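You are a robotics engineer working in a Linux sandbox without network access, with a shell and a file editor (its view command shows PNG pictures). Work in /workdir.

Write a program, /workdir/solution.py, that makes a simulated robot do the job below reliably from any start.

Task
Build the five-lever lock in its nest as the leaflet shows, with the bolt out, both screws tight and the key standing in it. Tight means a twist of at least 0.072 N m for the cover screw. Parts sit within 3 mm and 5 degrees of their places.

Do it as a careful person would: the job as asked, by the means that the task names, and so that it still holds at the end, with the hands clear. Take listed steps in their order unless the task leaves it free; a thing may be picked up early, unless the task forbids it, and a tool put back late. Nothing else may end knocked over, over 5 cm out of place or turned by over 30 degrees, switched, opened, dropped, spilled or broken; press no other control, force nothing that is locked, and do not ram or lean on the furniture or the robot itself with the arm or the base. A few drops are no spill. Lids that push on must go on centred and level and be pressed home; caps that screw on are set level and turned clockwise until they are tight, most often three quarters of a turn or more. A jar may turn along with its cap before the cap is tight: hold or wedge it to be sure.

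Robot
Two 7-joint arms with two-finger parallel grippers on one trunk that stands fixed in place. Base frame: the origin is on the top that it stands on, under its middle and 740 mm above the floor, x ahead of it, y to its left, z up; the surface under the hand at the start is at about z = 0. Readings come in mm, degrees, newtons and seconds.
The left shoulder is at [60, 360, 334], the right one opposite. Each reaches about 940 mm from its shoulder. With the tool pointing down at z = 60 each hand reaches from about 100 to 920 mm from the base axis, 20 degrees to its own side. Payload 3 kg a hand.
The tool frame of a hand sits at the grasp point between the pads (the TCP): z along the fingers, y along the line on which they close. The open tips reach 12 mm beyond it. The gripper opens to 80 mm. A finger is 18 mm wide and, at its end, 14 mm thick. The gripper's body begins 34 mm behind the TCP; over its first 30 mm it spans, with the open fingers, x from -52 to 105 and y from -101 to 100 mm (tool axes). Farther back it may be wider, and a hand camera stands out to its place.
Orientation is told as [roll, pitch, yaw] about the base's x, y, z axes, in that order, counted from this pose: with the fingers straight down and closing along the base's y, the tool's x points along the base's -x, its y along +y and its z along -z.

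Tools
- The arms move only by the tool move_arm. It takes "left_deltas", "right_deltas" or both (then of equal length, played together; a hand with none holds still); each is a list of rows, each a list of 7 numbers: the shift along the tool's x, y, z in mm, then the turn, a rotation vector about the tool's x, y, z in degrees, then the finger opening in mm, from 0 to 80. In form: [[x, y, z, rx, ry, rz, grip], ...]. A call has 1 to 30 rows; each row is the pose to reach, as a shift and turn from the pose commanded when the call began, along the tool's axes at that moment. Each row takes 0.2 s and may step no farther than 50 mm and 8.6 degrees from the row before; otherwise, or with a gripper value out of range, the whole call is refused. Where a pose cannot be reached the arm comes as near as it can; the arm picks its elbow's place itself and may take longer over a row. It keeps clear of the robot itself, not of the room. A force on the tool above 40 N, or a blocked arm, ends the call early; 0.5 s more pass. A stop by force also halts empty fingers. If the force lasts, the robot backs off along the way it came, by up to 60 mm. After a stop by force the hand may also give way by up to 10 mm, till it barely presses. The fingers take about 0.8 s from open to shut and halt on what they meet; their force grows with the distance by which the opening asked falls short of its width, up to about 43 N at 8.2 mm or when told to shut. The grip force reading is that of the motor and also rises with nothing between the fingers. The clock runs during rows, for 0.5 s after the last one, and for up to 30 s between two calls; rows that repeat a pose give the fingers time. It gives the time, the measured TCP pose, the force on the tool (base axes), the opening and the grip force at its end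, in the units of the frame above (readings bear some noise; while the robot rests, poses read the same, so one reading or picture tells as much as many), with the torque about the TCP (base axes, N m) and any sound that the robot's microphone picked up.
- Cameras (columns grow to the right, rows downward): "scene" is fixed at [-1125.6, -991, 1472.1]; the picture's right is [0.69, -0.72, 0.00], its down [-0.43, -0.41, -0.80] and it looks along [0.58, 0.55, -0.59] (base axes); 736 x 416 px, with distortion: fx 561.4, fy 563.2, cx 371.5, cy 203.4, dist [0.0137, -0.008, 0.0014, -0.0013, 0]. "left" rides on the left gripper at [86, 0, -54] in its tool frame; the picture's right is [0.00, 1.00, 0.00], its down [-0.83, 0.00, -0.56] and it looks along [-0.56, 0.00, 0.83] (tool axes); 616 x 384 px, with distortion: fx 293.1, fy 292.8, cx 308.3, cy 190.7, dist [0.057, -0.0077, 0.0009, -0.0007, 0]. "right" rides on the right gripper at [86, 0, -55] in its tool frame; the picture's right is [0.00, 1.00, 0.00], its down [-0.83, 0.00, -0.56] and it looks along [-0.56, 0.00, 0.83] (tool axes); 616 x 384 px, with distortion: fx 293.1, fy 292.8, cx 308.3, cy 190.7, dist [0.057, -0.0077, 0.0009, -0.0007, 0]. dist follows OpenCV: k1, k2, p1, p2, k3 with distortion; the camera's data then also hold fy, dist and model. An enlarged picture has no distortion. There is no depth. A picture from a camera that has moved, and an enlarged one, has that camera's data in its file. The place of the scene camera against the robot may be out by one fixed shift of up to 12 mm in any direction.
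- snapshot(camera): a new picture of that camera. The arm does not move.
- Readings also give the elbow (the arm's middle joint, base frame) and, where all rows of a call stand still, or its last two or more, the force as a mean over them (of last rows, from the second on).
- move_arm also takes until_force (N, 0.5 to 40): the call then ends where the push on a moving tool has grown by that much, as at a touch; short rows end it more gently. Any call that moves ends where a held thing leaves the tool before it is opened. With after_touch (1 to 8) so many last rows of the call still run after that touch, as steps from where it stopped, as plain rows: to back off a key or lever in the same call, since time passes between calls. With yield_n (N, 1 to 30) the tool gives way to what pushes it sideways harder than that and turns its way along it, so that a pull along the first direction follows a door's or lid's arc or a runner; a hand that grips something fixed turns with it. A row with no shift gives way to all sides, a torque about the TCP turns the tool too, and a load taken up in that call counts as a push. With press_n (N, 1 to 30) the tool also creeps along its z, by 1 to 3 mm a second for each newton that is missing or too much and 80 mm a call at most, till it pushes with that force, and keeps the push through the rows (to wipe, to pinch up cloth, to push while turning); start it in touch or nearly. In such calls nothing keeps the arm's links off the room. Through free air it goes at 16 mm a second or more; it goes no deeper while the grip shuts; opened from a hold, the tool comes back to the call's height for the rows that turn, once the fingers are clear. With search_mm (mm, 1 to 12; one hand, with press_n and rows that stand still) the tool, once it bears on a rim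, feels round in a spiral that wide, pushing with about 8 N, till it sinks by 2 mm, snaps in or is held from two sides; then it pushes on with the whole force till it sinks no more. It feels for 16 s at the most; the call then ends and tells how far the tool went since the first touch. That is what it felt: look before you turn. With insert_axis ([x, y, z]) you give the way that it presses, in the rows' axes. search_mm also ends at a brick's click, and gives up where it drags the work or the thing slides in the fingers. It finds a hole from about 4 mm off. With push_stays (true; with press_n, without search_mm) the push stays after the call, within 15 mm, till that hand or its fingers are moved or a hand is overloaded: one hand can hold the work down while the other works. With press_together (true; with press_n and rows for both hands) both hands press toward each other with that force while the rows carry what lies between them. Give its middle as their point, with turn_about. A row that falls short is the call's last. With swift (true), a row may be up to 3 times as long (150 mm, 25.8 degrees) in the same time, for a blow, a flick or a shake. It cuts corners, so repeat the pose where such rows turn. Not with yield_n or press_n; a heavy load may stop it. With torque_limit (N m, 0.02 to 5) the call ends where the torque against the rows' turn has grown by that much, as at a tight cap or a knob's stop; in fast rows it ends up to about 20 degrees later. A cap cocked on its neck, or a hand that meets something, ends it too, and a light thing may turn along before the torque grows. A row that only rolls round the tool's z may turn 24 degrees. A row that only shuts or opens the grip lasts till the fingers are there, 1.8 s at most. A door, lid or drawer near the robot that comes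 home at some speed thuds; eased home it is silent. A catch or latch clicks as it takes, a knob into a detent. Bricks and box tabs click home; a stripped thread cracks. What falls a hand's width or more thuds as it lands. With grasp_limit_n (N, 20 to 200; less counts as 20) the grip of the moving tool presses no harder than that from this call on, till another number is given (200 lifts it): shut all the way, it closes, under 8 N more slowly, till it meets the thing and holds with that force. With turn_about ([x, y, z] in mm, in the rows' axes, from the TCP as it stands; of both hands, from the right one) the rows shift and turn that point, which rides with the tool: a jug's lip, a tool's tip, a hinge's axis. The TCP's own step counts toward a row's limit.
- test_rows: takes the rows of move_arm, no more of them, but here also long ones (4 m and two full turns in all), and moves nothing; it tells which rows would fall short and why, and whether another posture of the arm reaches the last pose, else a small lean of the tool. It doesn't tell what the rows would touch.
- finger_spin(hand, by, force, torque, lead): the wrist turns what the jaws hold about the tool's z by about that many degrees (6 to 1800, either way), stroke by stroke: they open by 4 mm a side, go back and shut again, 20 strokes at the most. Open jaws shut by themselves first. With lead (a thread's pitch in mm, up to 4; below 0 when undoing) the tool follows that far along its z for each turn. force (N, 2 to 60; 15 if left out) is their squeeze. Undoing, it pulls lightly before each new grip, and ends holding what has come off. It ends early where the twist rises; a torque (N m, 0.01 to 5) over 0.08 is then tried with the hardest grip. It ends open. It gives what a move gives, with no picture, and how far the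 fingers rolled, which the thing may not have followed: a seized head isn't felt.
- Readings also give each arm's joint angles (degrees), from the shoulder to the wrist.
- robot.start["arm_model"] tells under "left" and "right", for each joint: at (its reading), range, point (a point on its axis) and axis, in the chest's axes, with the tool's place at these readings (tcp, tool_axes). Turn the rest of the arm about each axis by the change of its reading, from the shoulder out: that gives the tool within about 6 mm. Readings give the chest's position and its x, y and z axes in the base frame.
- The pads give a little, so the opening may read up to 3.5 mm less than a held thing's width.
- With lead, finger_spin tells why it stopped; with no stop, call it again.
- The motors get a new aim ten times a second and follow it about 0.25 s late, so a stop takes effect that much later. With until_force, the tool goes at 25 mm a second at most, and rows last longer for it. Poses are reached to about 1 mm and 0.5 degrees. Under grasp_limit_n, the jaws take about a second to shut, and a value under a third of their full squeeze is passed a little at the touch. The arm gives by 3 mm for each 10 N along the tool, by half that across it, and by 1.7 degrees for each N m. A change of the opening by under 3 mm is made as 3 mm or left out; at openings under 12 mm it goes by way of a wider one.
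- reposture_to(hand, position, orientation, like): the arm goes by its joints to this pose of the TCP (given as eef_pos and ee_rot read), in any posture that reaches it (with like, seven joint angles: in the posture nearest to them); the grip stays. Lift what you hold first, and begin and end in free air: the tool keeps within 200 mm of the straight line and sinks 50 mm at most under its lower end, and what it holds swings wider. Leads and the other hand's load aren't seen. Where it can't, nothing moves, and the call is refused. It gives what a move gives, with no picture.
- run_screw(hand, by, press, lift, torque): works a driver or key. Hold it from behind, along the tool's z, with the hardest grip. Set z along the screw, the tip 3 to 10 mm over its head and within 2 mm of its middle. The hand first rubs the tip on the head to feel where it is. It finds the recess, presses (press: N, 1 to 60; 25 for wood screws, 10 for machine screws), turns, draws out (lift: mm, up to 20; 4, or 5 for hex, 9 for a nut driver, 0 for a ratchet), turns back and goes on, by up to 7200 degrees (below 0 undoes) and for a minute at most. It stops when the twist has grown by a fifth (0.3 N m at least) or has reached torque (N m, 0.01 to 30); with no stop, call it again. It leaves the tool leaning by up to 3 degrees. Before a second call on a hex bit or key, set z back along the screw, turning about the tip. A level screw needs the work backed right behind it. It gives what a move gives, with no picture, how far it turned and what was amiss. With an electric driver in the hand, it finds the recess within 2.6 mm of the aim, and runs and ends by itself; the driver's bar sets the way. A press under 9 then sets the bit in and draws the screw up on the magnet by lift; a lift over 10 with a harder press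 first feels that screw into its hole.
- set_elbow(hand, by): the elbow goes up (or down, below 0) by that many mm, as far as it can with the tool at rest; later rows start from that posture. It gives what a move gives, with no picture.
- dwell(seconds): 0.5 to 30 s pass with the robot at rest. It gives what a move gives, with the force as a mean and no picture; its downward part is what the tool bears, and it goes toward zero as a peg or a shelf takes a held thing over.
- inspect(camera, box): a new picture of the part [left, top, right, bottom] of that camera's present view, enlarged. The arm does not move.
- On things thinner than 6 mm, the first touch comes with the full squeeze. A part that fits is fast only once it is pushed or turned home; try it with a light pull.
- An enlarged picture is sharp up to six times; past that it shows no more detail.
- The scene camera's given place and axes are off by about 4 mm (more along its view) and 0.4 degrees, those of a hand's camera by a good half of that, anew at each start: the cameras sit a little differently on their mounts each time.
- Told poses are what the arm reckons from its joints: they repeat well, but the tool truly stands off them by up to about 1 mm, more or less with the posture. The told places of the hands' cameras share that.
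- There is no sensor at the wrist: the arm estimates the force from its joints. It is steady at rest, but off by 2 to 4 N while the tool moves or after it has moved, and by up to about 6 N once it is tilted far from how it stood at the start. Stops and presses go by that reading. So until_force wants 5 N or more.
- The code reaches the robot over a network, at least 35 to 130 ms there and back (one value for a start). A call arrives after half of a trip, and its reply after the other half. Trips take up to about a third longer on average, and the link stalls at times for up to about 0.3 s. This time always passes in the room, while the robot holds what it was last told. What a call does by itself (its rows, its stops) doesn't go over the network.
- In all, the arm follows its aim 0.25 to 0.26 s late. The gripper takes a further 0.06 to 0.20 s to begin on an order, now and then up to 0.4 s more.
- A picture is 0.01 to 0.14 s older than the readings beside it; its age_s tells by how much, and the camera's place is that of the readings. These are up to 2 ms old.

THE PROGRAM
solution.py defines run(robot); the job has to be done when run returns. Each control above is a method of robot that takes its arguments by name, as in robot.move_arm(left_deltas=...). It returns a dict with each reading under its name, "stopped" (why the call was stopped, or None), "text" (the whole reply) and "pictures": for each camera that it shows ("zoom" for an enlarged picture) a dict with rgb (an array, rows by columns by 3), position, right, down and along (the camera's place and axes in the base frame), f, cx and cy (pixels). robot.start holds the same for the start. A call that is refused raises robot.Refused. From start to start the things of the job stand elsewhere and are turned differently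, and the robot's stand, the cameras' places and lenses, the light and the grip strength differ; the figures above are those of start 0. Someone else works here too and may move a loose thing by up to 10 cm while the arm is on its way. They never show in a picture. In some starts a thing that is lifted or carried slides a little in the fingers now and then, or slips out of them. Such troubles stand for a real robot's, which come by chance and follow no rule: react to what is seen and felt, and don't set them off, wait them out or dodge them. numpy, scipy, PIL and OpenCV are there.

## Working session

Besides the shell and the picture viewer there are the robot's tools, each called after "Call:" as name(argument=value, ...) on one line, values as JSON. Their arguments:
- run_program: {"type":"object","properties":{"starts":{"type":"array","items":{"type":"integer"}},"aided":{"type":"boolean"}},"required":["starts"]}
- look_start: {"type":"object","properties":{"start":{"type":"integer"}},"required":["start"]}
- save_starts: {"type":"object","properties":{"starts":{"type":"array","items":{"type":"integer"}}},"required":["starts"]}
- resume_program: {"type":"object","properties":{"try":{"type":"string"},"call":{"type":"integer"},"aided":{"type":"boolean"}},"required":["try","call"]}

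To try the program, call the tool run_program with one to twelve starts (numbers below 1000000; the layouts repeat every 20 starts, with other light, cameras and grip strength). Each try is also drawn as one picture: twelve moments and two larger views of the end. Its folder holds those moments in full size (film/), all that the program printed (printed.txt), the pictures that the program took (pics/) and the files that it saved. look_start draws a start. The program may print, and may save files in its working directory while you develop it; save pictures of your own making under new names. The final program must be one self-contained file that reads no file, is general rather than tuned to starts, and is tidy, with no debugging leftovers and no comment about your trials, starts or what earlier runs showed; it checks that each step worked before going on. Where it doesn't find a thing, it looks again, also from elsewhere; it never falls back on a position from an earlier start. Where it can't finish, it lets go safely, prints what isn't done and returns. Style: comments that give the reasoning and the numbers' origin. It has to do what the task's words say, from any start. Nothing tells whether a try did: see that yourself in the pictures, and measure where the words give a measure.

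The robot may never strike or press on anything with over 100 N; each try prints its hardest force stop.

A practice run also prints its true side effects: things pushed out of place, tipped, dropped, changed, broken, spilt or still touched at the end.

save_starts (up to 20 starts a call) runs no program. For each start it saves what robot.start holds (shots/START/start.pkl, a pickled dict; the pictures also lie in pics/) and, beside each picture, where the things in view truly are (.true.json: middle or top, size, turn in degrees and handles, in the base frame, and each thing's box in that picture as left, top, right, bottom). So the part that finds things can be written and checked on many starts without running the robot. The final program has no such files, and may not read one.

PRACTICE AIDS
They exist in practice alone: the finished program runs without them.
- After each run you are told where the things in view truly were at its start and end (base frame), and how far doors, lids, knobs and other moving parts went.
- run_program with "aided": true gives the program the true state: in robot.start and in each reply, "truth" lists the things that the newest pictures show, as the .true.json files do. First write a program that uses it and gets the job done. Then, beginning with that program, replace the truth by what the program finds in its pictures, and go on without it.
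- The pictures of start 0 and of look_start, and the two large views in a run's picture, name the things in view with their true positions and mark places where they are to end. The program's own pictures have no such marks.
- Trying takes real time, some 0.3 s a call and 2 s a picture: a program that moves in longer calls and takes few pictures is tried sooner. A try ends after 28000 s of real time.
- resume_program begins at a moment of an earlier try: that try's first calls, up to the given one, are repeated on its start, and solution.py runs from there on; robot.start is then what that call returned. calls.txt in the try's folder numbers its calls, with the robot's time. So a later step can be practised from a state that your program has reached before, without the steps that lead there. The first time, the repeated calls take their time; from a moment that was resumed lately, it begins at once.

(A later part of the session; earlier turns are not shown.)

```bash
cd /workdir; cat src/70_job.py
```

```text
# ----------------------------------------------------------------------------------------------
# The job
# ----------------------------------------------------------------------------------------------

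Plan = collections.namedtuple('Plan', 'hand hold sign pitch goal cost')
TRIES = 15  # for each step; a mishap takes one to four of them


class Job(Workplace):
    def __init__(self, robot):
        super().__init__(robot)
        self.tried = collections.Counter()  # a cost on what has been tried before, so that the next try differs
        self.misses = 0  # grasps in a row that failed
        # Both screws are started before either is tightened, so that the cover can still give way to the second.
        self.todo = [('put in', part) for part in self.parts]
        self.todo[-1:-1] = [('tighten', screw) for screw in self.screws]

    # -- planning a grasp

    def opening_for(self, plan, part, G):
        """The widest opening that leaves the fingers room at G, and that room."""
        # Raised a little: the tips may stop on what the part lies on, and the part may seem sunk into that.
        G = raised(G, part.sink + 1.8 + np.clip(-self.room.gap_under(part, part.pose), 0, 3))
        shut = self.room.clearance(plan.hand.body(G, plan.hold.width), part) + 1  # no wall between pad and part
        options = []
        for more in (14, 9) if plan.hold.skew else (14, 9, 5, 3):
            opening = max(plan.hold.width + more, 14)
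            room = min(shut, self.room.clearance(plan.hand.body(G, opening), part)) if shut > 0 else shut
            if room > 0 and part.shape.distance(apply(inv(part.pose) @ G, hand_skin(round(opening))[:, :3])).min() < 0.2:
                room = -1  # another piece of the part itself is in the way
            options.append((min(room, 2) + more / 14, opening, room))
        return max(options)[1:]

    def hover(self, part, G):
        """The pose over G at which the fingertips are 20 mm above the part."""
        return raised(G, apply(part.pose, part.shape.points)[:, 2].max() - apply(G, PAD)[:, 2].min() + 20)

    def first_look(self, hand, part, hover, opening):
        """A pose beside the hover, for a second line of sight that the fingers don't block."""
        ahead, aside = np.cross(hover[:3, 1], Z), hover[:3, 1]
        points = apply(part.pose, part.shape.points[::7])

        def cost(T):
            a, b = ((U @ hand.mount)[:3, 3] - part.middle() for U in (T, hover))
            parallax = math.degrees(math.atan2(np.linalg.norm(np.cross(a, b)), a @ b))
            return (hand.strain(T) - 10 * hand.sees(T, points, opening) + max(0, 10 - parallax)
                    + max(0, 12 - self.room.clearance(hand.body(T, opening))))

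        steps_aside = (45 * ahead, 40 * aside, -40 * aside, -35 * ahead, 20 * ahead + 30 * aside, 20 * ahead - 30 * aside, 30 * Z)
        return min((shift(*(step + (0, 0, 15))) @ hover for step in steps_aside), key=cost)

    def entry(self, part, goal):
        """How far above the goal a carried part arrives: 6 mm over all that stands round it."""
        top = RIM if self.in_lock(goal) else 0
        return max(top + 6 - apply(goal, part.shape.points)[:, 2].min(), part.entry + 3 if self.in_lock(goal) else 0)

    def plans(self, part, goals):
        """All ways to bring the part to one of the goals (pose, cost) in a single grasp, the best first."""
        queue, count = [], itertools.count()
        for (rank, hold), sign, (order, pitch) in itertools.product(enumerate(part.holds), (1, -1), enumerate(part.pitches)):
            if abs((part.pose[:3, :3] @ hold.axis)[2]) > 0.55 or abs(pitch) > hold.steepest:
                continue
            G = grasp(part, hold, sign, pitch)
            for hand in self.hands:
                cost = 1.5 * rank + 0.3 * order + hand.strain(G) + apart(hand.aim, G)[0] / 1000
                cost += self.crowding(hand, G) + self.tried[part, hand, hold, sign]
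                queue.append((cost, next(count), Plan(hand, hold, sign, pitch, None, None), G, None))
        heapq.heapify(queue)
        # Clearance takes time to work out, so each part of the cost is added only when a plan comes up.
        while queue and queue[0][0] < math.inf:
            cost, _, plan, G, P = heapq.heappop(queue)
            hand = plan.hand
            if plan.cost is not None:
                yield plan, G, P
                continue
            room = self.opening_for(plan, part, G)[1] if P is None else self.room_at_goal(plan, part, P)
            cost += max(0, 3 - room)
            if room > 0.3 and P is not None:
                heapq.heappush(queue, (cost, next(count), plan._replace(cost=cost), G, P))
            elif room > 0.3:
                for goal, extra in goals:
                    P = goal @ inv(part.pose) @ grasp(part, plan.hold, plan.sign, plan.pitch, shut=True)
                    leaning = lean(P @ DOWN)
                    if abs(P[2, 1]) < 0.5 and leaning < (62 if self.in_lock(goal) else 78):
                        extra += hand.strain(P) + abs(hand.polar(P)[3] - hand.polar(G)[3]) / 200 + max(0, leaning - 50) / 10
                        heapq.heappush(queue, (cost + extra, next(count), plan._replace(goal=goal), G, P))

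    def room_at_goal(self, plan, part, P):
        """The room round the hand once it has let go; the pads give by 1 mm in all, and they may just touch."""
        opening = plan.hold.width - 1 + part.slack
        return self.room.clearance(plan.hand.body(raised(P, part.let_go + 0.5), opening, loaded=False), part) + 1

    def plan(self, part, goals):
        """The best plan that the controller agrees with."""
        barred = set()
        for plan, G, P in itertools.islice((way for way in self.plans(part, goals) if way[0][:4] not in barred), 24):
            hand, opening = plan.hand, self.opening_for(plan, part, G)[0]
            log('  plan', part.name, plan.hand.side, 'hold', plan.hold.point, 'pitch', plan.pitch, 'yaw', round(heading(G @ DOWN)), '->', round(heading(P @ DOWN)), 'lean', round(lean(P @ DOWN)), 'cost %.1f' % plan.cost, 'room %.1f %.1f' % (self.opening_for(plan, part, G)[1], self.room_at_goal(plan, part, P)), '' if self.in_lock(plan.goal) else to_six(plan.goal))  #DEV
            route = [self.first_look(hand, part, self.hover(part, G), opening), *self.route(plan, part, G)]
            if self.reaches(hand, route, opening):
                return plan
            if not self.reaches(hand, route[:3], opening):
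                barred.add(plan[:4])
        return None

    def route(self, plan, part, G):
        """The tool's rough way from above the grasp G to the goal."""
        hover, P = self.hover(part, G), plan.goal @ inv(part.pose) @ G
        return [hover, G, *plan.hand.arc_way(hover, raised(P, self.entry(part, plan.goal)), 0, 80), P]

    def cost_from(self, part, T, goals):
        """What the best plan would cost if the part lay at T."""
        pose, part.pose = part.pose, T
        cost = next((plan.cost for plan, _, _ in self.plans(part, goals)), 30)
        part.pose = pose
        return cost

    def spare_place(self, part):
        """The middle of the nearest patch of bench with room for the part and the fingers."""
        ring = np.array([(x, y, 1) for r in (0.5, 1) for x, y in arc(0, 0, r * (part.shape.ball[1] + 25), n=16)])

        def worth(place):
            # The hand's body reaches 110 mm to the sides, and only the tall things come up to it.
            room = min(thing.shape.distance(apply(inv(thing.pose), place + ring)).min() - 90 * (thing in self.tall)
                       for thing in self.room.things if thing.pose is not None and thing is not part)
            return min(room, 30) - np.linalg.norm(place - part.middle()) / 30

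        return max((np.array([x, y, 0.0]) for x in range(160, 461, 30) for y in range(-330, 331, 30)), key=worth)

    def spare_goals(self, part, flats, onward):
        """Ways to put the part down on the bench, each with the cost of taking it on from there to the onward goals."""
        place, goals = self.spare_place(part), []
        for flat, yaw in itertools.product(flats, range(0, 360, 30)):
            spot = frame(place) @ turn(rz=yaw) @ shift(*-apply(flat, part.shape.ball[0])[:2])
            cost = self.cost_from(part, spot @ flat, onward)
            goals += [(spot @ T, cost + tilt / 20) for T, tilt in part.set_downs(flat)]
        return goals

    # -- moving a part

    def pick(self, part, plan):
        hand, hold = plan.hand, plan.hold

        def aim():
            G = grasp(part, hold, plan.sign, plan.pitch)
            opening, room = self.opening_for(plan, part, G)
            if room < 0 or hand.strain(G) == math.inf:
                raise Trouble('the %s needs another grasp' % part.name)
            return G, opening

        G, opening = aim()
        self.travel(hand, self.first_look(hand, part, self.hover(part, G), opening), opening)
        self.limber(hand, self.route(plan, part, G))
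        part.sure = False
        fit = self.closer(hand, part, [part.pose], 14, (3, 3, 1.5, 1.5, 1.5, 5), 180 if part in self.screws else 10)
        if fit is None or fit.quality < SEEN:
            raise Trouble('the %s is not where it was' % part.name)
        turned = apart(part.pose, part.tidied(fit.pose))[1] > 20
        part.pose, part.sure = part.tidied(fit.pose), True
        if turned:
            raise Trouble('the %s lies another way round' % part.name)
        hand.go(self.hover(part, aim()[0]))
        part.sure = False
        fit = self.stereo(hand, part, fit)
        if fit is None:
            raise Trouble('the %s is not where it was' % part.name)
        part.pose, part.sure = fit.pose, True
        G, opening = aim()
        hover = self.hover(part, G)
        hand.move(hover, openings=opening)
        hand.settle(raised(G, min(12, hover[2, 3] - G[2, 3] - 18)), min(0.9, (opening - hold.width) / 7))
        part.sure = False
        enough = max(part.sink + 2, hold.below - 2.5)  # the tips may stop on what it lies on, or hold it less deep
        short = hand.lower(G[2, 3], 3, enough)
        if short > enough:
            raise Trouble('the fingers met something above the %s' % part.name)
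        if hand.reply['stopped']:
            hand.rise(0.3)
        # Shutting centres the part and squares it to the pads.
        held = inv(hand.pose) @ part.pose
        point, axis = apply(held, hold.point), held[:3, :3] @ hold.axis * plan.sign
        square = frame(point * (1, 0, 1), Rotation.align_vectors([Y], [axis])[0].as_matrix()) @ frame(-point)
        hand.grip(0, grasp_limit_n=part.squeeze)
        show(hand, '  grip short %.1f off %s' % (short, (inv(G) @ hand.pose)[:3, 3]))  #DEV
        if not -3.5 < hand.gap - hold.width < 1.5 or hand.gap < 1:
            raise Trouble('the fingers did not shut on the %s' % part.name)
        hand.part, hand.held, hand.grip_width = part, square @ held, hand.gap
        hand.rise(hover[2, 3] - G[2, 3] - 5, 10)

    def measure(self, hand, hold):
        """See how the part sits in the fingers now."""
        part, shape = hand.part, hand.part.shape
        view = hand.look(apply(hand.pose @ hand.held, shape.points), 6)
        guess, screens = view.tool @ hand.held, self.room.screens(part)
        point = apply(guess, hold.point)
        x, _, z = apply(inv(view.tool), point) - hand.mount[:3, 3]
        about = frame(point, view.tool[:3, :3]) @ turn(ry=math.degrees(math.atan2(x, z)))  # z along the line of sight
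        # One picture tells distance poorly, so that is kept from before the grasp unless the part has slid.
        fit = refine([view], shape, guess, (1, 0.5, 0.1, 1.5, 3, 1.5), screens=screens, about=about)
        guesses = [about @ shift(z=dz) @ turn(ry=a) @ inv(about) @ guess for dz in {0, -part.doubt, part.doubt}
                   for a in (0, -4, 4, -8, 8, -14, 14, -22, 22)]
        guesses += [guess @ frame(hold.point) @ turn(*(a * axis)) @ inv(frame(hold.point))
                    for axis in part.rolls for a in range(-30, 31, 3)]
        peaks = scan(view, shape, guesses, 8, max(part.cell / 3, 1 / view.scale(point)), 4, plane=about)
        slid = best(refine([view], shape, T, (2, 0.5, 0.1 + 0.7 * part.doubt, 2, 5, 2), screens=screens, about=about) for _, T in peaks)
        if slid.quality > fit.quality + 0.06:
            fit = slid
        keep(view, part.name + ' held', fit, screens, 'change %s slid q %.2f %s' % (to_six(inv(about) @ fit.pose @ inv(guess) @ about), slid.quality, to_six(inv(about) @ slid.pose @ inv(guess) @ about)))  #DEV
        if fit.quality < 0.4:
            raise Trouble('the %s is not seen in the fingers' % part.name)
        hand.held = inv(view.tool) @ fit.pose

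    def arrive(self, hand, part, goal):
        """Bring the part over its place in the lock, measuring the case on the way; return the corrected goal.

        It takes two views to tell the distance, and from straight above the cover would hide the whole case.
        """
        arrival, wide = raised(goal @ inv(hand.held), self.entry(part, goal)), 85 if part is self.cover else 40
        sides = sorted((raised(arrival @ shift(y=y), 15) for y in (-wide, wide)), key=lambda T: apart(hand.aim, T)[0])
        sides = [T for T in sides if hand.strain(T) < math.inf and self.room.clearance(hand.body(T, hand.gap), part) > 5]
        *firsts, last = sides if sides and part is self.cover else sides[:1] + [arrival]
        views = []
        for T in firsts:
            self.travel(hand, T)
            views.append(self.case_view(hand))
        self.travel(hand, last)
        goal = self.refit_case(hand, *views) @ goal
        if last is not arrival:
            self.travel(hand, raised(goal @ inv(hand.held), self.entry(part, goal)))
        return goal

    def put_down(self, part, plan):
        hand = plan.hand
        self.travel(hand, raised(plan.goal @ inv(hand.held), self.entry(part, plan.goal)))
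        self.measure(hand, plan.hold)
        P = self.tool_for(plan, part, plan.goal)
        hand.settle(raised(P, 4), 2)
        hand.lower(P[2, 3] - 2)

    def put_in(self, part, plan):
        hand, goal = plan.hand, plan.goal
        for enough in (1.3, 1.3, 2.2):  # the last time, the look afterwards has to decide
            goal = self.arrive(hand, part, goal)
            self.measure(hand, plan.hold)
            P = self.tool_for(plan, part, goal)
            hand.settle(raised(P, part.entry), 0.45)
            P = raised(P, part.let_go)
            if self.peck(hand, P) if part in self.screws else self.seat(hand, P, 0 if part.let_go else 1) < enough:
                return
            hand.rise(P[2, 3] + self.entry(part, goal) - hand.aim[2, 3], 5)
        raise Trouble('the %s does not go into its place' % part.name)

    def tool_for(self, plan, part, goal):
        """The tool's pose that brings the part, as it sits in the fingers now, to the goal; the hand goes over it."""
        hand = plan.hand
        P = part.nearest_goal(goal, hand.pose @ hand.held) @ inv(hand.held)
< truncated lines 257-287 >
... = hand.lower(P[2, 3] - 1, enough=2) - 1
            log('  peck', (a, b), 'off', (hand.pose - P)[:3, 3])  #DEV
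            if short < np.clip(highest - 1, 2.6, 3.2):
                return True
            highest = max(highest, short)
        return False

    def release(self, hand):
        """Let go, and rise till the fingertips are 25 mm above the part."""
        part, hand.part = hand.part, None
        part.pose, part.sure = hand.pose @ hand.held, False
        hand.grip(max(hand.gap + part.slack, 14))
        hand.rise(apply(part.pose, part.shape.points)[:, 2].max() - apply(hand.pose, PAD)[:, 2].min() + 25, 10)

    def confirm(self, hand, part):
        """Look whether the part that was just let go lies in its place."""
        goal = part.resting(self.case.pose)
        fit = self.closer(hand, part, [goal, raised(goal, 3)], 3, (1, 1, 1, 1.5, 1.5, 3), 5)
        if fit and fit.quality > SEEN:
            log('  placed', part.name, 'off', to_six(inv(goal) @ fit.pose))  #DEV
            part.pose = fit.pose
            part.sure = part.is_home(self.case.pose, fit.pose)
        if not part.sure:
            raise Trouble('the %s does not look seated' % part.name)

    def shift_aside(self, part):
        """Put the part down in the open, the right way up if there is room to swing it, or else as it lies."""
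        goals = self.spare_goals(part, part.flats, part.goals(self.case.pose))
        lying = max(part.rests, key=lambda rest: rest[2, :3] @ part.pose[2, :3])
        plan = self.misses < 3 and (self.plan(part, goals) or self.plan(part, self.spare_goals(part, [lying], goals)))
        if not plan:
            self.drag(part, goals)
        else:
            self.carry(part, plan)
            part.sure = any(part.pose[2, :3] @ flat[2, :3] > 0.99 for flat in part.rests)

    def ways_out(self, part, goals):
        """Level shifts along which the part can slide, those first after which it is easiest to take to a goal."""
        def room(T):
            return self.room.clearance(padded(apply(T, part.shape.points), 0), part)

        start, ways = raised(part.pose, 1.2), []
        for angle in range(0, 360, 30) if room(start) > -2 else ():
            cost = 30
            for length in range(3, 55, 3):
                step = length * turn(rz=angle)[:3, 0]
                T = shift(*step) @ start
                if room(T) < min(room(start), 0) - 0.3:
                    break
                if length in (6, 12, 21, 36, 54):
                    for _ in range(3):  # it drops off the edge of what it lies on
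                        T = raised(T, -max(room(T), 0))
                    cost = 0.3 * cost + 0.7 * self.cost_from(part, T, goals)  # it may get only part of the way
                    ways.append((cost + 3 * self.tried[part, angle] - length / 100, angle, step))
        return [way[1:] for way in sorted(ways, key=lambda way: way[0])]

    def presses(self, part):
        """Hands, their poses and openings with a fingertip on the part's top, near its middle; the best first.

        With the jaws wide open, one fingertip reaches into places that the hand as a whole can't get over.
        """
        points = apply(part.pose, part.shape.points)
        top, options = points[np.argmax(points[:, 2] - 0.3 * np.hypot(*(points - part.middle())[:, :2].T))], []
        for pitch, ahead in ((0, 0), (0, -5), (0, 5), (25, 0), (38, 0), (46, 0)):
            tool = tool_pose((0, 0, 0), pitch=pitch)
            pad = apply(tool, PAD[PAD[:, 1] == 0])
            tool = frame(-pad[pad[:, 2] < pad[:, 2].min() + 0.1].mean(0)) @ tool
            for hand, yaw, aside in itertools.product(self.hands, range(0, 360, 15 if pitch else 30), (0, -7, 7, -46, 46)):
                T = frame(top) @ turn(rz=yaw) @ shift(ahead, aside) @ tool
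                cost = hand.strain(T) + self.crowding(hand, T) + pitch / 20 + abs(ahead) / 15 + bool(aside) / 2
                options.append((cost + apart(hand.aim, T)[0] / 1000, hand, T, 80 if abs(aside) > 7 else 0))
        clear = ((hand, T, opening) for cost, hand, T, opening in sorted(options, key=lambda option: option[0])
                 if cost < 10 and self.room.clearance(hand.body(T, opening), part) > 1)
        return list(itertools.islice(clear, 30))

    def drags(self, part, goals):
        """The ways (hand, pose, opening, angle, step) to drag a part that the controller agrees with, the best first."""
        presses = dict(enumerate(self.presses(part)))
        for angle, step in self.ways_out(part, goals):
            for i, (hand, T, opening) in list(presses.items()):
                if all(self.room.clearance(hand.body(shift(*(share * step)) @ T, opening), part) > 1 for share in (1, 0.7, 0.4)):
                    if self.reaches(hand, [self.hover(part, T), T, shift(*step) @ T], opening):
                        yield hand, T, opening, angle, step
                    del presses[i]

    def drag(self, part, goals):
        """Press a fingertip on a part that can't be grasped where it lies, and draw it to where it can."""
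        self.misses, part.sure = 0, False
        choice = next(self.drags(part, goals), None)
        if choice is None:
            raise Trouble('no hand can grasp the %s' % part.name)
        hand, T, opening, angle, step = choice
        log('  drag', part.name, hand.side, step, 'from', T[:3, 3], 'yaw', round(heading(T @ DOWN)), 'lean', round(lean(T @ DOWN)), opening)  #DEV
        self.tried[part, angle] += 1
        above = self.hover(part, T)
        self.travel(hand, above, opening)
        hand.settle(raised(T, 8), 0.7)
        if hand.lower(T[2, 3] - 4, enough=7) < 7:
            show(hand, '  pressed')  #DEV
            pressed = raised(hand.pose, -1.5)  # the arm gives by 1.5 mm for 5 N
            hand.play([pressed, *steps(pressed, shift(*step) @ pressed, 4)], until_force=18)
            show(hand, '  dragged')  #DEV
        hand.rise(above[2, 3] - hand.aim[2, 3], 10)

    def carry(self, part, plan):
        self.tried[part, plan.hand, plan.hold, plan.sign] += 0.7
        self.misses += 1
        self.pick(part, plan)
        self.misses = 0
        practice_drop(self, part, plan)  #DEV
        (self.put_in if self.in_lock(plan.goal) else self.put_down)(part, plan)
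        self.release(plan.hand)

    def recover(self):
        """Get the hands empty and clear after a mishap."""
        for hand in self.hands:
            try:
                if hand.part:
                    part = hand.part
                    self.travel(hand, raised(part.pose @ inv(hand.held), 35))
                    hand.lower((part.pose @ inv(hand.held))[2, 3] - 3, 4)
            except Trouble as trouble:
                print(trouble)
            if hand.part:
                self.release(hand)
            elif hand.pose[2, 3] < 110:
                if hand.opening < hand.gap + 2:
                    hand.grip(max(hand.gap + 6, 14))
                hand.move(raised(hand.aim, 45), 10)

    def bring(self, part):
        """Take the part into the lock, or else to where it is easier to grasp."""
        burden = self.lying_on(part)
        if burden:
            self.locate(burden)
            self.shift_aside(burden)
        plan = self.misses < 3 and self.plan(part, part.goals(self.case.pose))
        if not plan:
            self.shift_aside(part)
        else:
            self.carry(part, plan)
            self.confirm(plan.hand, part)

    def build_in(self, part, task):
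        for _ in range(TRIES):
            try:
                if not part.sure:
                    self.locate(part)
                if not part.is_home(self.case.pose, part.pose):
                    self.bring(part)
                if part.is_home(self.case.pose, part.pose):
                    if task == 'tighten':
                        self.tighten(part)
                    return
            except Trouble as trouble:
                print(trouble)
                self.recover()
                if part.pose is None:
                    break
        raise Trouble('could not %s the %s' % (task, part.name))

    def lying_on(self, part):
        """A screw that lies on this part, if there is one."""
        for screw in self.screws:
            if screw is not part and screw.pose is not None and screw not in self.done:
                below = apply(inv(part.pose), [np.r_[screw.middle()[:2], part.pose[2, 3] + 1]])
                if part.shape.distance(below)[0] < 1:
                    return screw
        return None

    # -- the screws

    def head_view(self, hand, screw, above):
        """Fit the head of a standing screw from the pose above; return its height over the cover and the picture."""
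        hand.settle(above, 1)
        self.refit_case(hand)
        hole = self.case.pose @ screw.hole
        view = hand.look([apply(hole, (0, 0, 4))], 12)
        screens = self.room.screens(*self.screws)
        fit = best(refine([view], HEAD, raised(hole, z), (0.3, 0.3, 1.5, 1, 1, 0.1), (0.8, 0.5, 0.35, 0.3), screens)
                   for z in range(8))
        keep(view, 'head', fit, screens, 'off %s' % to_six(inv(hole) @ fit.pose))  #DEV
        if fit.quality < SEEN:
            screw.sure = False
            raise Trouble('%s is not seen in its hole' % screw.name)
        screw.pose = fit.pose
        return (inv(hole) @ fit.pose)[2, 3], view

    def turning_hand(self, screw):
        """A hand, its pose at the start of a stroke, and the longest stroke (degrees) that it has room for."""
        options = []
        for hand, yaw, swing in itertools.product(self.hands, range(-180, 180, 15), (167, 119, 71)):
            # The fingertips stay 1.6 mm above the cover, and so have 1.4 mm of the seated head's side.
            poses = [tool_pose(apply(self.case.pose @ screw.hole, (0, 0, 13.6)), yaw=yaw - a) for a in np.linspace(0, swing, 6)]
            twists = [hand.polar(T)[3] for T in poses]
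            if np.ptp(twists) < 180:
                cost = max(map(hand.strain, poses)) + (167 - swing) / 40 + abs(np.mean(twists) + 45) / 200
                options.append((cost + apart(hand.aim, poses[0])[0] / 500, hand, poses, swing))
        for cost, hand, poses, swing in sorted(options, key=lambda option: option[0]):
            if (cost < math.inf and all(self.room.clearance(hand.body(raised(T, 6), 18), screw) > 5 for T in poses)
                    and self.reaches(hand, [raised(poses[0], 35), *poses], 18)):
                log('  tighten', hand.side, 'yaw', heading(poses[0] @ DOWN), 'swing', swing, 'cost', cost)  #DEV
                return hand, poses[0], swing
        raise Trouble('no hand can turn %s' % screw.name)

    def tighten(self, screw):
        """Turn a standing screw home with the fingers."""
        hand, start, swing = self.turning_hand(screw)
        above = raised(start, 35)
        self.travel(hand, above, 18)
        height, view = self.head_view(hand, screw, above)
        start = frame(apply(screw.pose, (0, 0, 13.6 - height)), start[:3, :3])
        stalls = 0
        while stalls < 4:
            # M5 has a pitch of 0.8 mm.  Once the screw is tight, the pads just slip on its head.
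            start = self.strokes(hand, start, swing, math.ceil(np.clip(height / 0.8 * 360 + 150, 1, 1400) / swing), 3.5)
            before, (height, view) = height, self.head_view(hand, screw, above)
            if height < 1.2:
                first = self.recess(view, screw)
                self.strokes(hand, start, 45, 1, 0)
                height, view = self.head_view(hand, screw, above)
                likeness = cv2.matchTemplate(self.recess(view, screw), first[12:-12, 12:-12], cv2.TM_CCOEFF_NORMED).max()
                log('  likeness %.2f' % likeness)  #DEV
                keep_image('recess', np.hstack([first, self.recess(view, screw)]))  #DEV
                if likeness > 0.9:
                    return
            stalls += height > before - 0.5
        raise Trouble('%s does not go in' % screw.name)

    def strokes(self, hand, start, swing, count, grip):
        """Shut on a head, turn clockwise, open and turn back, so many times; return the start, centred on the head."""
        hand.settle(raised(start, 8), 1)
        hand.settle(start, 0.5)
        centre, n, limit = hand.aim, math.ceil(swing / 23.9), 200 if grip else 28
        offset = start @ inv(centre)
        for _ in range(count):
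            turned = [centre @ turn(rz=swing * i / n) @ shift(z=0.4 * i / n) for i in range(n + 1)]
            done = hand.play(turned, grip, grasp_limit_n=limit)
            show(hand, '  stroke')  #DEV
            if not done or not 5.5 < hand.gap < 10.5:
                raise Trouble('the fingers lost the head of the screw')
            # A head that is gripped off centre pulls the tool aside, by twice that much after half a turn.
            pull = shift(*0.4 * (hand.pose - turned[-1])[:2, 3])
            hand.aim, centre = turned[-1], pull @ centre
            hand.play([hand.aim] + [pull @ T for T in turned[::-1]], 16)
        return offset @ centre

    @staticmethod
    def recess(view, screw):
        """The top of the head as seen from straight above, 10 px a mm."""
        x, y = np.mgrid[-4.2:4.21:0.1, -4.2:4.21:0.1]
        return view.colours(view.project(apply(screw.pose, (0, 0, 4.2)) + np.dstack([x, y, 0 * x]))).mean(2)

    # -- all of it

    def run(self):
        self.survey()
        while self.todo:
            task, part = self.todo[0]
            if skipped(part): self.todo.pop(0); continue  #DEV
            log('=====', task, part.name, 't', self.left.robot_time())  #DEV
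            checkpoint(self, part.name)  #DEV
            if practice(self, part, task): continue  #DEV
            self.build_in(part, task)
            self.done.add(part)
            if part is self.cover:  # from here on, case and cover are seen as one, and nothing under the cover
                self.case.shape, self.bolt.shape = SHUT_CASE, BOLT_HEAD
                self.room.things = [thing for thing in self.room.things if thing not in (*self.levers, self.curtain, part)]
            print('done: %s the %s' % (task, part.name))
            self.todo.pop(0)
        self.last_look()

    def last_look(self):
        """From well above, so that the hands end clear, check that the bolt is still out."""
        hand = self.vantage(self.case.middle(), 230)
        if hand:
            self.refit_case(hand)
            goal = self.bolt.resting(self.case.pose)
            fit = self.closer(hand, self.bolt, [goal], 8, (3, 3, 0.1, 0.2, 0.2, 2), 2)
            if fit.quality < SEEN or apart(goal, fit.pose)[0] > 3:
                self.todo.append(('throw out', self.bolt))
                raise Trouble('the bolt is not out')


def run(robot):
    job = Job(robot)
    try:
        job.run()
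    except Trouble as trouble:
        print(trouble)
        job.recover()
        print('not done:', ', '.join('%s the %s' % (task, part.name) for task, part in job.todo))
```

```bash
cd /workdir; sed -n 252,292p src/70_job.py; cat src/10_geom.py; cat dev/devkit.py; cat dev/l.sh dev/s.sh; ls runs | tail -5
```

```text
    def tool_for(self, plan, part, goal):
        """The tool's pose that brings the part, as it sits in the fingers now, to the goal; the hand goes over it."""
        hand = plan.hand
        P = part.nearest_goal(goal, hand.pose @ hand.held) @ inv(hand.held)
        if self.room_at_goal(plan, part, P) < -1.5:
            raise Trouble('the %s has slid too far in the fingers' % part.name)
        arrival = raised(P, self.entry(part, goal))
        if apart(hand.aim, arrival)[0] > 3 or apart(hand.aim, arrival)[1] > 2:
            hand.go(arrival, 10)
        return P

    def seat(self, hand, P, beyond):
        """Bring the tool down to P, feeling round for the way if the load catches; return how far it fell short."""
        if hand.lower(P[2, 3] - beyond, enough=1.3 + beyond) > 1.3 + beyond:
            log('  seat caught', (hand.pose - P)[:3, 3])  #DEV
            hand.feel_in()
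        miss = (P - hand.pose)[:3, 3]
        log('  seat off', -miss)  #DEV
        if miss[2] > -1.3 and np.hypot(*miss[:2]) > 2:  # feeling round has dragged it along
            hand.move(shift(*miss[:2], 1) @ hand.aim, 2)
        return -miss[2]

    def peck(self, hand, P):
        """A screw that is dragged tips over in the fingers, so its hole is found by pecking; return whether it is in.

        The hole catches the tip from 1 mm off.  Most pecks lie along the line of sight, which is least
        sure.  On the cover the tip stops 3 to 4.5 mm short; in the hole it goes on till a fingertip
        meets the cover, and the screw drops the rest of the way once it is let go.
        """
        ahead, aside, highest = np.cross(P[:3, 1], Z), P[:3, 1], 0
        for a, b in ((0, 0), (1.5, 0), (-1.5, 0), (3, 0), (-3, 0), (0.7, 1.2), (0.7, -1.2), (-0.7, 1.2), (-0.7, -1.2), (4.5, 0), (-4.5, 0)):
            if highest:
                hand.rise(P[2, 3] + 6.5 - hand.pose[2, 3])
                hand.settle(raised(shift(*(a * ahead + b * aside)) @ P, 6.5), 0.4)
            short = hand.lower(P[2, 3] - 1, enough=2) - 1
            log('  peck', (a, b), 'off', (hand.pose - P)[:3, 3])  #DEV
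            if short < np.clip(highest - 1, 2.6, 3.2):
                return True
            highest = max(highest, short)
        return False
import collections
import contextlib
import copy
import dataclasses
import functools
import heapq
import itertools
import math

import cv2
import numpy as np
from scipy.ndimage import gaussian_filter1d
from scipy.spatial.transform import Rotation


# ----------------------------------------------------------------------------------------------
# Poses: 4 x 4 matrices in mm; angles in degrees
# ----------------------------------------------------------------------------------------------

def frame(place=(0, 0, 0), axes=None):
    T = np.eye(4)
    T[:3, 3] = place
    if axes is not None:
        T[:3, :3] = axes
    return T


def shift(x=0.0, y=0.0, z=0.0):
    return frame((x, y, z))


def turn(rx=0.0, ry=0.0, rz=0.0):
    return frame(axes=Rotation.from_rotvec([rx, ry, rz], degrees=True).as_matrix())


def inv(T):
    return frame(-T[:3, :3].T @ T[:3, 3], T[:3, :3].T)


def apply(T, points):
    return np.asarray(points, float) @ T[:3, :3].T + T[:3, 3]


def to_six(T):
    return np.r_[T[:3, 3], Rotation.from_matrix(T[:3, :3]).as_rotvec(degrees=True)]


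def from_six(v):
    return shift(*v[:3]) @ turn(*v[3:])


def apart(A, B):
    """Distance (mm) and angle (degrees) between two poses."""
    v = to_six(inv(A) @ B)
    return np.linalg.norm(v[:3]), np.linalg.norm(v[3:])


def between(A, B, share):
    return A @ from_six(share * to_six(inv(A) @ B))


def raised(T, dz):
    return shift(z=dz) @ T


def heading(T):
    return math.degrees(math.atan2(T[1, 0], T[0, 0]))


def lean(T):
    """Angle between a frame's z and the vertical."""
    return math.degrees(math.acos(np.clip(T[2, 2], -1, 1)))


def steps(A, B, pace, swing=8.0):
    """Poses on the straight way from A to B, at most pace mm and swing degrees apart."""
    distance, angle = apart(A, B)
    n = max(1, math.ceil(distance / pace), math.ceil(angle / swing))
    return [between(A, B, (i + 1) / n) for i in range(n)]


X, Y, Z = np.eye(3)
DOWN = turn(ry=180)  # the tool with its fingers straight down, closing along y


def tool_pose(place, roll=0.0, pitch=0.0, yaw=0.0):
    return frame(place) @ turn(rz=yaw) @ turn(ry=pitch) @ turn(rx=roll) @ DOWN



# ---- development helpers (never part of the final program)
import pickle, os, time
np.set_printoptions(precision=2, suppress=True, linewidth=200)
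_n, _clock = [0], [0]
_print = print
def log(*a):
    with open('log.txt', 'a') as f: _print('%6.1f' % _clock[0], *a, file=f)
def print(*a):
    log('>>', *a)
    if not str(a[0]).startswith('done:'): _print(*a)
def overlay(view, items, S=1):
    im = cv2.resize(view.rgb[..., ::-1], None, fx=S, fy=S, interpolation=cv2.INTER_CUBIC)
    for it in items:
        shape, T = it[:2]; col = it[2] if len(it) > 2 else (0, 255, 0)
        k = view.visible(shape, T, it[3] if len(it) > 3 else ())
        for u, v in view.project(apply(T, shape.points[k])):
            cv2.circle(im, (int(round(((u + .5) * S - .5) * 16)), int(round(((v + .5) * S - .5) * 16))), 9, col, -1, cv2.LINE_AA, 4)
    return im
def _name(name):
    _n[0] += 1
    return '%03d_%s' % (_n[0], name.replace(' ', '_'))
def _shape_names():
    return {id(v): k for k, v in [*globals().items(), *LEVERS.items()] if isinstance(v, Shape)}
def keep_all(view, name, items, screens=()):
    name = _name(name); names = _shape_names()
    cv2.imwrite(name + '.jpg', overlay(view, items), [1, 90])
    pickle.dump(dict(pic=dict(png=cv2.imencode('.png', view.rgb)[1], f=view.focal, cx=view.centre[0], cy=view.centre[1]), eye=view.eye, tool=view.tool, gap=view.gap,
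                     poses=[(names.get(id(it[0])), it[1]) for it in items], screens=[(names.get(id(s)), T) for s, T in screens]), open(name + '.pkl', 'wb'))
    return name
def keep(view, name, fit, screens, note=''):
    name = keep_all(view, name, [(fit.shape, fit.pose, (0, 255, 0), screens)] if fit else [], screens)
    log('  ', name, *(['q %.2f' % fit.quality, to_six(fit.pose)] if fit else ['NONE']), note)
def keep_image(name, im): cv2.imwrite(_name(name) + '.png', np.clip(im, 0, 255).astype(np.uint8))
def extra(r):
    return [l[:160] for l in r['text'].split('\n') if not l.startswith(('left_', 'right_', 'chest', 'time_s', 'left joints', 'right joints', 'hardest press', 'stops so far'))]
def show(h, tag):
    log(tag, h.side, h.pose[:3, 3].round(1), 'miss', h.pose[:3, 3] - h.aim[:3, 3], 'F', h.reply[h.side + '_wrist_force'], 'gap', h.gap, h.reply[h.side + '_grasp_force'], 'q', np.round(h.joints).astype(int), extra(h.reply))
def checkpoint(job, name):
    log('cpu %.0f' % time.process_time())

ONLY, DROPS, AREA, TIGHTEN = None, {}, (95, 115), True
def skipped(part): return ONLY is not None and not any(w in part.name for w in ONLY)
_drops = collections.Counter(); _rng = [None]
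def practice(job, part, task):
    if task == 'tighten' and not TIGHTEN:
        job.todo.pop(0); return True
def practice_drop(job, part, plan):
    """practice only: let the part fall somewhere round the lock"""
    n = next((n for w, n in DROPS.items() if w in part.name), 0)
    hand = plan.hand
    if _drops[part.name] >= n or not job.in_lock(plan.goal): return
    if _rng[0] is None: _rng[0] = np.random.default_rng(int(abs(hand.mount[0, 3]) * 1e4))
    rng = _rng[0]
    for _ in range(30):
        T = between(hand.aim, plan.goal @ inv(hand.held), rng.uniform(0.4, 1))
        place = job.case.pose[:3, 3] + rng.uniform(-1, 1, 3) * (*AREA, 0)
        T = shift(*(place - apply(T @ hand.held, part.shape.ball[0]))) @ T
        while job.room.clearance(hand.body(T, hand.gap), part) < 10 or job.room.clearance(hand.body(shift(-15) @ T, hand.gap), part) < 10: T = raised(T, 3)
        T = raised(T, rng.uniform(0, 12))
        if hand.strain(T) < 1 and T[2, 3] < 160: break
    else: return
    _drops[part.name] += 1
    job.travel(hand, T)
    step = 10 * turn(rz=rng.uniform(0, 360))[:3, 0]
    part.pose, part.sure, hand.part = hand.pose @ hand.held, False, None
    log('  PRACTICE DROP', part.name, to_six(inv(job.case.pose) @ part.pose))
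    job.tried.clear()
    hand.play([T, shift(*step) @ T, shift(*2 * step) @ T], max(hand.gap + 7, 14))
    raise Trouble('practice drop of the %s' % part.name)

_truth = {}
def note_truth(reply):
    got = collections.defaultdict(list)
    for t in reply.get('truth') or []: got[t['name']].append(np.array(t['centre'], float))
    for k, v in got.items(): _truth[k] = (_clock[0], v)
def true_middles(part):
    word = {'bolt': 'deadbolt', 'cover': 'lock cover', 'key': 'lever key', 'curtain': 'keyhole curtain'}.get(part.name)
    word = word or ('cover screw' if 'screw' in part.name else part.name.replace(' ', '-dot '))
    t, v = _truth.get(word, (0, []))
    return v if _clock[0] - t < 1e-6 or t >= _last_drop[0] else []
_last_drop = [0]
def keep_round(sight, part, screens):
    name = keep_all(sight[0], 'round ' + part.name, [], screens)
    d = pickle.load(open(name + '.pkl', 'rb')); d.update(area=sight[1], truth=true_middles(part), last=part.pose); pickle.dump(d, open(name + '.pkl', 'wb'))
    log('  ', name, 'truth', *true_middles(part))
def watch_finder():
    """practice only: compare the finder with the truth, and help it out"""
    locate = Workplace.locate
    def checked(self, part):
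        _last_drop[0] = _clock[0]; t0 = time.process_time()
        try: locate(self, part)
        except Trouble: pass
        truth = true_middles(part)
        if not truth:
            log('  FINDER no truth')
            if part.pose is None: raise Trouble('not found')
            return
        off = 999 if part.pose is None else min(np.linalg.norm(part.middle() - c) for c in truth)
        log('  FINDER', 'ok' if off < 8 else 'FAILED', part.name, '%.1f' % off, 'truth', *truth, 'cpu %.0f' % (time.process_time() - t0))
        if off >= 8:
            c = min(truth, key=lambda c: np.linalg.norm(c - self.case.middle()))
            part.pose = None
            if not self.look_round(part, c, (16,), 110): raise Trouble('not found even with help')
    Workplace.locate = checked
def go_on_after_failures():
    build_in = Job.build_in
    def lenient(self, part, task):
        try: build_in(self, part, task)
        except Trouble as t:
            print('GAVE UP', t)
            if part.pose is None: part.pose = shift(900)
    Job.build_in = lenient
#!/bin/bash
# l.sh run from to [width]
awk -v a=${2:-0} -v b=${3:-1e9} '$1>=a && $1<=b' /workdir/runs/$1/log.txt | grep -v -E "settle|cpu |  stroke" | sed -e 's/  */ /g; s/\[ /[/g; s/ \]/]/g' -e "s/'head pan, tilt: \[[-0-9., ]*\]',\?//; s/ \[\]$//" -e 's/stopped in row \([0-9]*\) ([a-z]* hand): the force on the tool changed.*/TOUCH row \1/; s/; another posture of the arm reaches the last pose/;AP/; s/ (1 is at the shoulder)//; s/[a-z]* hand would fall short://; s/the arm would meet/meets/; s/ and [0-9.]* degrees//; s/; no clear posture.*//; s/ score [0-9.]*$//; s/ slid q.*//' | cut -c1-${4:-190}
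#!/bin/bash
# s.sh run from to [pattern] : very compact log
/workdir/dev/l.sh $1 ${2:-0} ${3:-1e9} 230 | grep -E "${4:-stereo|>>|plan|drag |grip|look_round|DROP|test|uneasy|placed|seat}" | sed 's/ lever//; s/_lever//; s/hold //; s/ q \[.*//; s/ cost.*room/ room/; s/ miss.*gap/ gap/; s/ off \[.*gap/ gap/; s/ row [0-9, ]*(/ (/' | cut -c1-${5:-135}
052_start17
053_start17
054_start27
054_start37
055_start17
```

```bash
cd /workdir; cat src/50_hand.py
```

```text
# ----------------------------------------------------------------------------------------------
# One hand: moving, gripping and looking
# ----------------------------------------------------------------------------------------------

class Trouble(Exception):
    """A step did not work."""


class Arm:
    """The chain of joints, from the robot's own model; it foretells how the controller will move them."""

    def __init__(self, start, side, tool):
        model, chest = start['arm_model'][side], frame(start['chest position'], np.transpose(start['chest axes']))
        self.at, self.limits, self.tool = np.array(model['at']), np.array(model['range']), tool
        self.points, self.axes = apply(chest, model['point']), np.array(model['axis']) @ chest[:3, :3].T

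    def place(self, joints):
        """The tool's pose, and a point on each joint's axis and its direction."""
        T, points, axes = np.eye(4), [], []
        turns = Rotation.from_rotvec(self.axes * (joints - self.at)[:, None], degrees=True).as_matrix()
        for point, axis, R in zip(self.points, self.axes, turns):
            points.append(apply(T, point))
            axes.append(T[:3, :3] @ axis)
            T = T @ frame(point - R @ point, R)
        return T @ self.tool, np.array(points), np.array(axes)

    def toward(self, joints, target, third=None):
        """A step of the joints toward the target: the smallest one, or one that also sets joint 3."""
        T, points, axes = self.place(joints)
        J = np.r_[np.cross(axes, T[:3, 3] - points).T / 1000, axes.T]
        miss = np.r_[(target - T)[:3, 3] / 1000, Rotation.from_matrix(target[:3, :3] @ T[:3, :3].T).as_rotvec()]
        if third is not None:
            J, miss = np.r_[J, np.eye(7)[2:3]], np.r_[miss, math.radians(third - joints[2])]
        return joints + np.degrees(J.T @ np.linalg.solve(J @ J.T + 1e-5 * np.eye(len(J)), miss))

    def follow(self, joints, poses):
        """The joints along a way.  The controller always takes the smallest step, so the elbow drifts."""
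        track = [joints]
        for A, B in zip(poses, poses[1:]):
            for T in steps(A, B, 30, 6):
                track.append(self.toward(track[-1], T))
        return track

    def swivelled(self, joints, third):
        """The posture with the tool where it is and joint 3 at this angle."""
        target = self.place(joints)[0]
        if abs(joints[2]) > 90:  # the shoulder has flipped over: joints 1 and 3 turned by half give the same elbow
            joints = joints * (1, -1, 1, 1, 1, 1, 1) + math.copysign(180, joints[2]) * np.array([1, 0, -1, 0, 0, 0, 0])
        for angle in [*np.linspace(joints[2], third, 12), third, third]:
            joints = self.toward(joints, target, angle)
        return joints


class Hand:
    def __init__(self, robot, side):
        self.robot, self.side = robot, side
        self.sign = 1 if side == 'left' else -1
        self.read(robot.start)
        self.arm = Arm(robot.start, side, self.pose)
        self.shoulder = self.arm.points[1]
        self.aim = self.pose  # the commanded pose, which rows count from
        self.opening = 80.0
        self.part = self.held = None  # what it holds, and that part's pose in the tool's frame
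        picture = robot.start['pictures'][side]
        self.mount = self.told_mount = inv(self.pose) @ told_camera(picture)
        self.focal, self.centre = picture['f'], np.array([picture['cx'], picture['cy']])
        self.picture_size = np.array(picture['rgb'].shape[1::-1])

    def read(self, reply):
        self.reply = reply
        _clock[0] = reply['time_s']; note_truth(reply)  #DEV
        self.pose = tool_pose(reply[self.side + '_eef_pos'], *reply[self.side + '_ee_rot'])
        self.gap = reply[self.side + '_finger_gap']
        self.joints = np.array(reply[self.side + '_joint angles'])

    def robot_time(self): return _clock[0]  #DEV

    # -- where it can go

    def polar(self, T):
        """Bearing and distance from the shoulder, height, the wrist's roll (about joint 7), pitch and roll."""
        dx, dy = T[:2, 3] - self.shoulder[:2]
        bearing = math.degrees(math.atan2(dy, dx))
        yaw, pitch, roll = Rotation.from_matrix((T @ DOWN)[:3, :3]).as_euler('ZYX', degrees=True)
        return np.array([bearing, math.hypot(dx, dy), T[2, 3], (self.sign * (yaw - bearing) + 225) % 360 - 225, pitch, roll])

    def from_polar(self, v):
        bearing, distance, z, twist, pitch, roll = v
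        x, y = self.shoulder[:2] + distance * turn(rz=bearing)[:2, 0]
        return tool_pose((x, y, z), roll, pitch, bearing + self.sign * twist)

    def wrist(self, T):
        """The wrist's middle: 207 mm behind the TCP, and 88 mm aside toward the shoulder."""
        behind = apply(T, (0, 0, -207))
        aside = (self.shoulder - behind) * (1, 1, 0)
        aside -= T[:3, 2] * (aside @ T[:3, 2])
        return behind + 88 * aside / np.linalg.norm(aside)

    def strain(self, T):
        """0 where the arm is at ease, and growing toward its limits.

        The elbow's range keeps the wrist 205 to 719 mm from the shoulder; joint 7 ends at -209 and 119 degrees.
        """
        span, twist = np.linalg.norm(self.wrist(T) - self.shoulder), self.polar(T)[3]
        if not (200 < span < 715 and -212 < twist < 122):
            return math.inf
        return max(0, 260 - span, span - 655) / 15 + max(0, abs(twist + 45) - 125) / 12

    def body(self, T, opening, loaded=True):
        """Padded points on the hand, its wrist and its load, with the tool at T."""
        points = [moved(T, hand_skin(round(opening))), padded([self.wrist(T)], 58)]
        if self.part and loaded:
            points.append(padded(apply(T @ self.held, self.part.shape.points[::3]), 0))
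        return np.concatenate(points)

    def links(self, joints):
        """Padded points along the forearm; the elbow's housing stands out by 110 mm."""
        _, _, bend, elbow, wrist, _, _ = self.arm.place(joints)[1]
        return np.c_[[bend, *np.linspace(elbow, wrist, 6)], [110, *np.linspace(110, 60, 6)]]

    def arc_way(self, A, B, height, pace, sag=0):
        """Poses from above A to above B, at least so high, round the shoulder and within the wrist's range.

        Halfway they are drawn in toward the shoulder by sag.
        """
        a, b = self.polar(A), self.polar(B)
        a[2], b[2] = max(a[2], height), max(b[2], height)
        length = math.hypot(math.radians(b[0] - a[0]) * max(a[1], b[1]), *(b - a)[1:3], 3 * sag)
        angle = math.hypot(b[0] - a[0] + self.sign * (b[3] - a[3]), *(b - a)[4:])
        n = max(1, math.ceil(length / pace), math.ceil(angle / (pace / 5)))
        return [self.from_polar(a + (b - a) * t - np.eye(6)[1] * sag * math.sin(math.pi * t)) for t in np.linspace(0, 1, n + 1)]

    def can_follow(self, poses):
        """Ask the controller whether the arm gets through these poses."""
        poses = [poses[round(i)] for i in np.linspace(0, len(poses) - 1, min(30, len(poses)))]
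        try:
            text = self.robot.test_rows(**self.rows(poses, [self.opening] * len(poses)))['text']
        except self.robot.Refused as refusal:
            log('   refused', refusal)  #DEV
            return False
        if 'every row is in reach' not in text: log('   test', self.side, text[:230].replace('\n', ' '))  #DEV
        return 'every row is in reach' in text

    # -- moving

    def rows(self, poses, openings):
        rows, spin = [], np.zeros(3)
        for T, opening in zip(poses, openings):
            v = to_six(inv(self.aim) @ T)
            long_way = v[3:] * (1 - 360 / max(np.linalg.norm(v[3:]), 1))  # a turn may go on past 180 degrees
            spin = min(v[3:], long_way, key=lambda r: np.linalg.norm(r - spin))
            rows.append([float(a) for a in (*v[:3], *spin, opening)])
        return {self.side + '_deltas': rows}

    def play(self, poses, openings=None, **options):
        """Run rows through these poses, 20 a call so that no call turns the tool by 180 degrees.

        Returns whether the last pose was reached.
        """
        openings = np.clip(np.broadcast_to(self.opening if openings is None else openings, len(poses)), 0, 80)
        for i in range(0, len(poses), 20):
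            self.read(self.robot.move_arm(**self.rows(poses[i:i + 20], openings[i:i + 20]), **options))
            self.aim, self.opening = poses[i:i + 20][-1], openings[i:i + 20][-1]
            off, angle = apart(self.aim, self.pose)
            if self.reply['stopped'] or off > 3 or angle > 1.5: show(self, '   !')  #DEV
            if self.reply['stopped'] or off > 2.5 or angle > 1:
                self.aim = self.pose
            if self.part and self.gap < self.grip_width - 2.5:
                self.part.pose, self.part.sure = self.pose @ self.held, False
                lost, self.part = self.part, None
                raise Trouble('the %s slipped out of the fingers' % lost.name)
            if self.reply['stopped'] or off > 8 or angle > 3:
                return False
        return True

    def move(self, target, pace=40.0, **options):
        return self.play(steps(self.aim, target, pace), **options)

    def go(self, target, pace=40.0):
        if not self.move(target, pace):
            raise Trouble('the %s arm was stopped' % self.side)

    def rise(self, dz, pace=15.0):
        self.go(raised(self.aim, dz), pace)

    def grip(self, opening, **options):
        self.play([self.aim] * 3, opening, **options)

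    def settle(self, T, within):
        """Go to T and work off what the joints' friction leaves sideways (about 0.5 mm a move)."""
        self.go(T, 10)
        for _ in range(4):
            miss = T[:3, 3] - self.pose[:3, 3]
            if np.hypot(*miss[:2]) <= within:
                break
            log('      settle', miss)  #DEV
            self.go(shift(*(0.7 * miss)) @ self.aim)

    def lower(self, z, pace=2.0, enough=math.inf):
        """Go straight down till the TCP is at z or something is touched; return how far it fell short.

        The force reading wavers, so after a touch more than enough mm short it goes on while it gains ground.
        """
        while True:
            before = self.pose[2, 3]
            end = raised(self.aim, z - before)
            near = raised(end, np.clip(before - z, 0, 3))  # a fingertip meets the bench hard unless it creeps
            self.play(steps(self.aim, near, pace) + steps(near, end, 1), until_force=6)
            if self.pose[2, 3] - z < enough or self.pose[2, 3] > before - 0.7:
                break
        return self.pose[2, 3] - z

    def feel_in(self):
        """Press down lightly and feel round till what is held sinks in."""
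        down = [float(v) for v in -self.aim[2, :3]]
        self.play([self.aim] * 3, press_n=8, search_mm=3, insert_axis=down)
        show(self, '   felt')  #DEV
        self.aim = self.pose

    def reposture(self, joints):
        """Change the arm's posture with the tool where it is.  Near the other arm that is refused, and nothing moves."""
        yaw, pitch, roll = Rotation.from_matrix((self.aim @ DOWN)[:3, :3]).as_euler('ZYX', degrees=True).tolist()
        with contextlib.suppress(self.robot.Refused):
            self.read(self.robot.reposture_to(hand=self.side, position=self.aim[:3, 3].tolist(),
                                              orientation=[roll, pitch, yaw], like=joints.tolist()))
        if self.reply['stopped'] or apart(self.aim, self.pose)[0] > 2.5:
            self.aim = self.pose

    # -- looking

    def sees(self, T, points, opening):
        """The share of these points that the camera would see with the tool at T."""
        P = apply(inv(T), points)
        Q = apply(inv(self.mount), P)
        inside = (np.abs(self.focal * Q[:, :2] / Q[:, 2:]) < self.picture_size / 2 - 15).all(1)
        return (inside & ~jaws_shape(round(opening)).hides(P, self.mount[:3, 3], -0.9)).mean()

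    def picture(self, lo, hi):
        """An enlarged picture that holds this window of the camera's view."""
        lo, hi = np.clip(lo, 0, self.picture_size), np.clip(hi, 0, self.picture_size)
        size = self.picture_size * np.clip(((hi - lo) / self.picture_size).max(), 1 / 6, 1)
        lo = np.clip((lo + hi - size) / 2, 0, self.picture_size - size)
        reply = self.robot.inspect(camera=self.side, box=[int(v) for v in (*lo, *(lo + size))])
        picture = reply['pictures']['zoom']
        note_truth(reply)  #DEV
        tool = told_camera(picture) @ inv(self.told_mount)
        return View(picture, tool @ self.mount, self, tool)

    def look(self, points, margin=5.0):
        """An enlarged picture that holds these points with so many mm round them."""
        Q = apply(inv(self.pose @ self.mount), points)
        depth = np.maximum(Q[:, 2:], 20)
        pixels, pad = self.centre + self.focal * Q[:, :2] / depth, self.focal * margin / depth
        return self.picture((pixels - pad).min(0), (pixels + pad).max(0))

    def panorama(self):
        """The whole view at twice the sharpness, put together from its quarters."""
        size = self.picture_size
        whole = {'rgb': np.zeros((*2 * size[::-1], 3), np.uint8), 'f': 2 * self.focal, 'cx': size[0], 'cy': size[1]}
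        for corner in itertools.product((0, 0.48), repeat=2):
            tile = self.picture(size * corner, size * np.add(corner, 0.52))
            k = whole['f'] / tile.focal
            cv2.warpAffine(tile.rgb, np.c_[k * np.eye(2), size - k * tile.centre], tuple(2 * size), whole['rgb'],
                           cv2.INTER_LINEAR, cv2.BORDER_TRANSPARENT)
        return View(whole, tile.eye, self, tile.tool)

    def calibrate(self):
        """Find where the camera truly sits (some 5 mm and 0.3 degrees off at most) from its view of the open pads."""
        views = [self.look([apply(self.pose, (2, side * 46, 3))], 23) for side in (-1, 1)]
        pads = copy.copy(jaws_shape(self.gap))
        pads.solids = []
        for view in views:
            view.eye, view.screens = self.told_mount, []

        def fitted(views, T):
            return refine(views, pads, T, (3, 3, 3, 0.25, 0.25, 0.25), (2.5, 1.5, 1.0, 0.6, 0.4, 0.3, 0.2),
                          about=frame(self.told_mount[:3, 3]))

        # One pad first: with the distance wrong, a fit to both would cling to one of them.
        guesses = [shift(*(depth * self.told_mount[:3, 2])) for depth in (0, -4, 4)]
        fit = best(fitted(views, fitted([view], T).pose)
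                   for view in views for _, T in scan(view, pads, guesses, 9, 0.3, 2, plane=self.told_mount))
        log('calibrate', self.side, to_six(fit.pose), 'q %.2f' % fit.quality)  #DEV
        if fit.quality > 0.8:
            self.mount = inv(fit.pose) @ self.told_mount
        return fit.quality > 0.8
```

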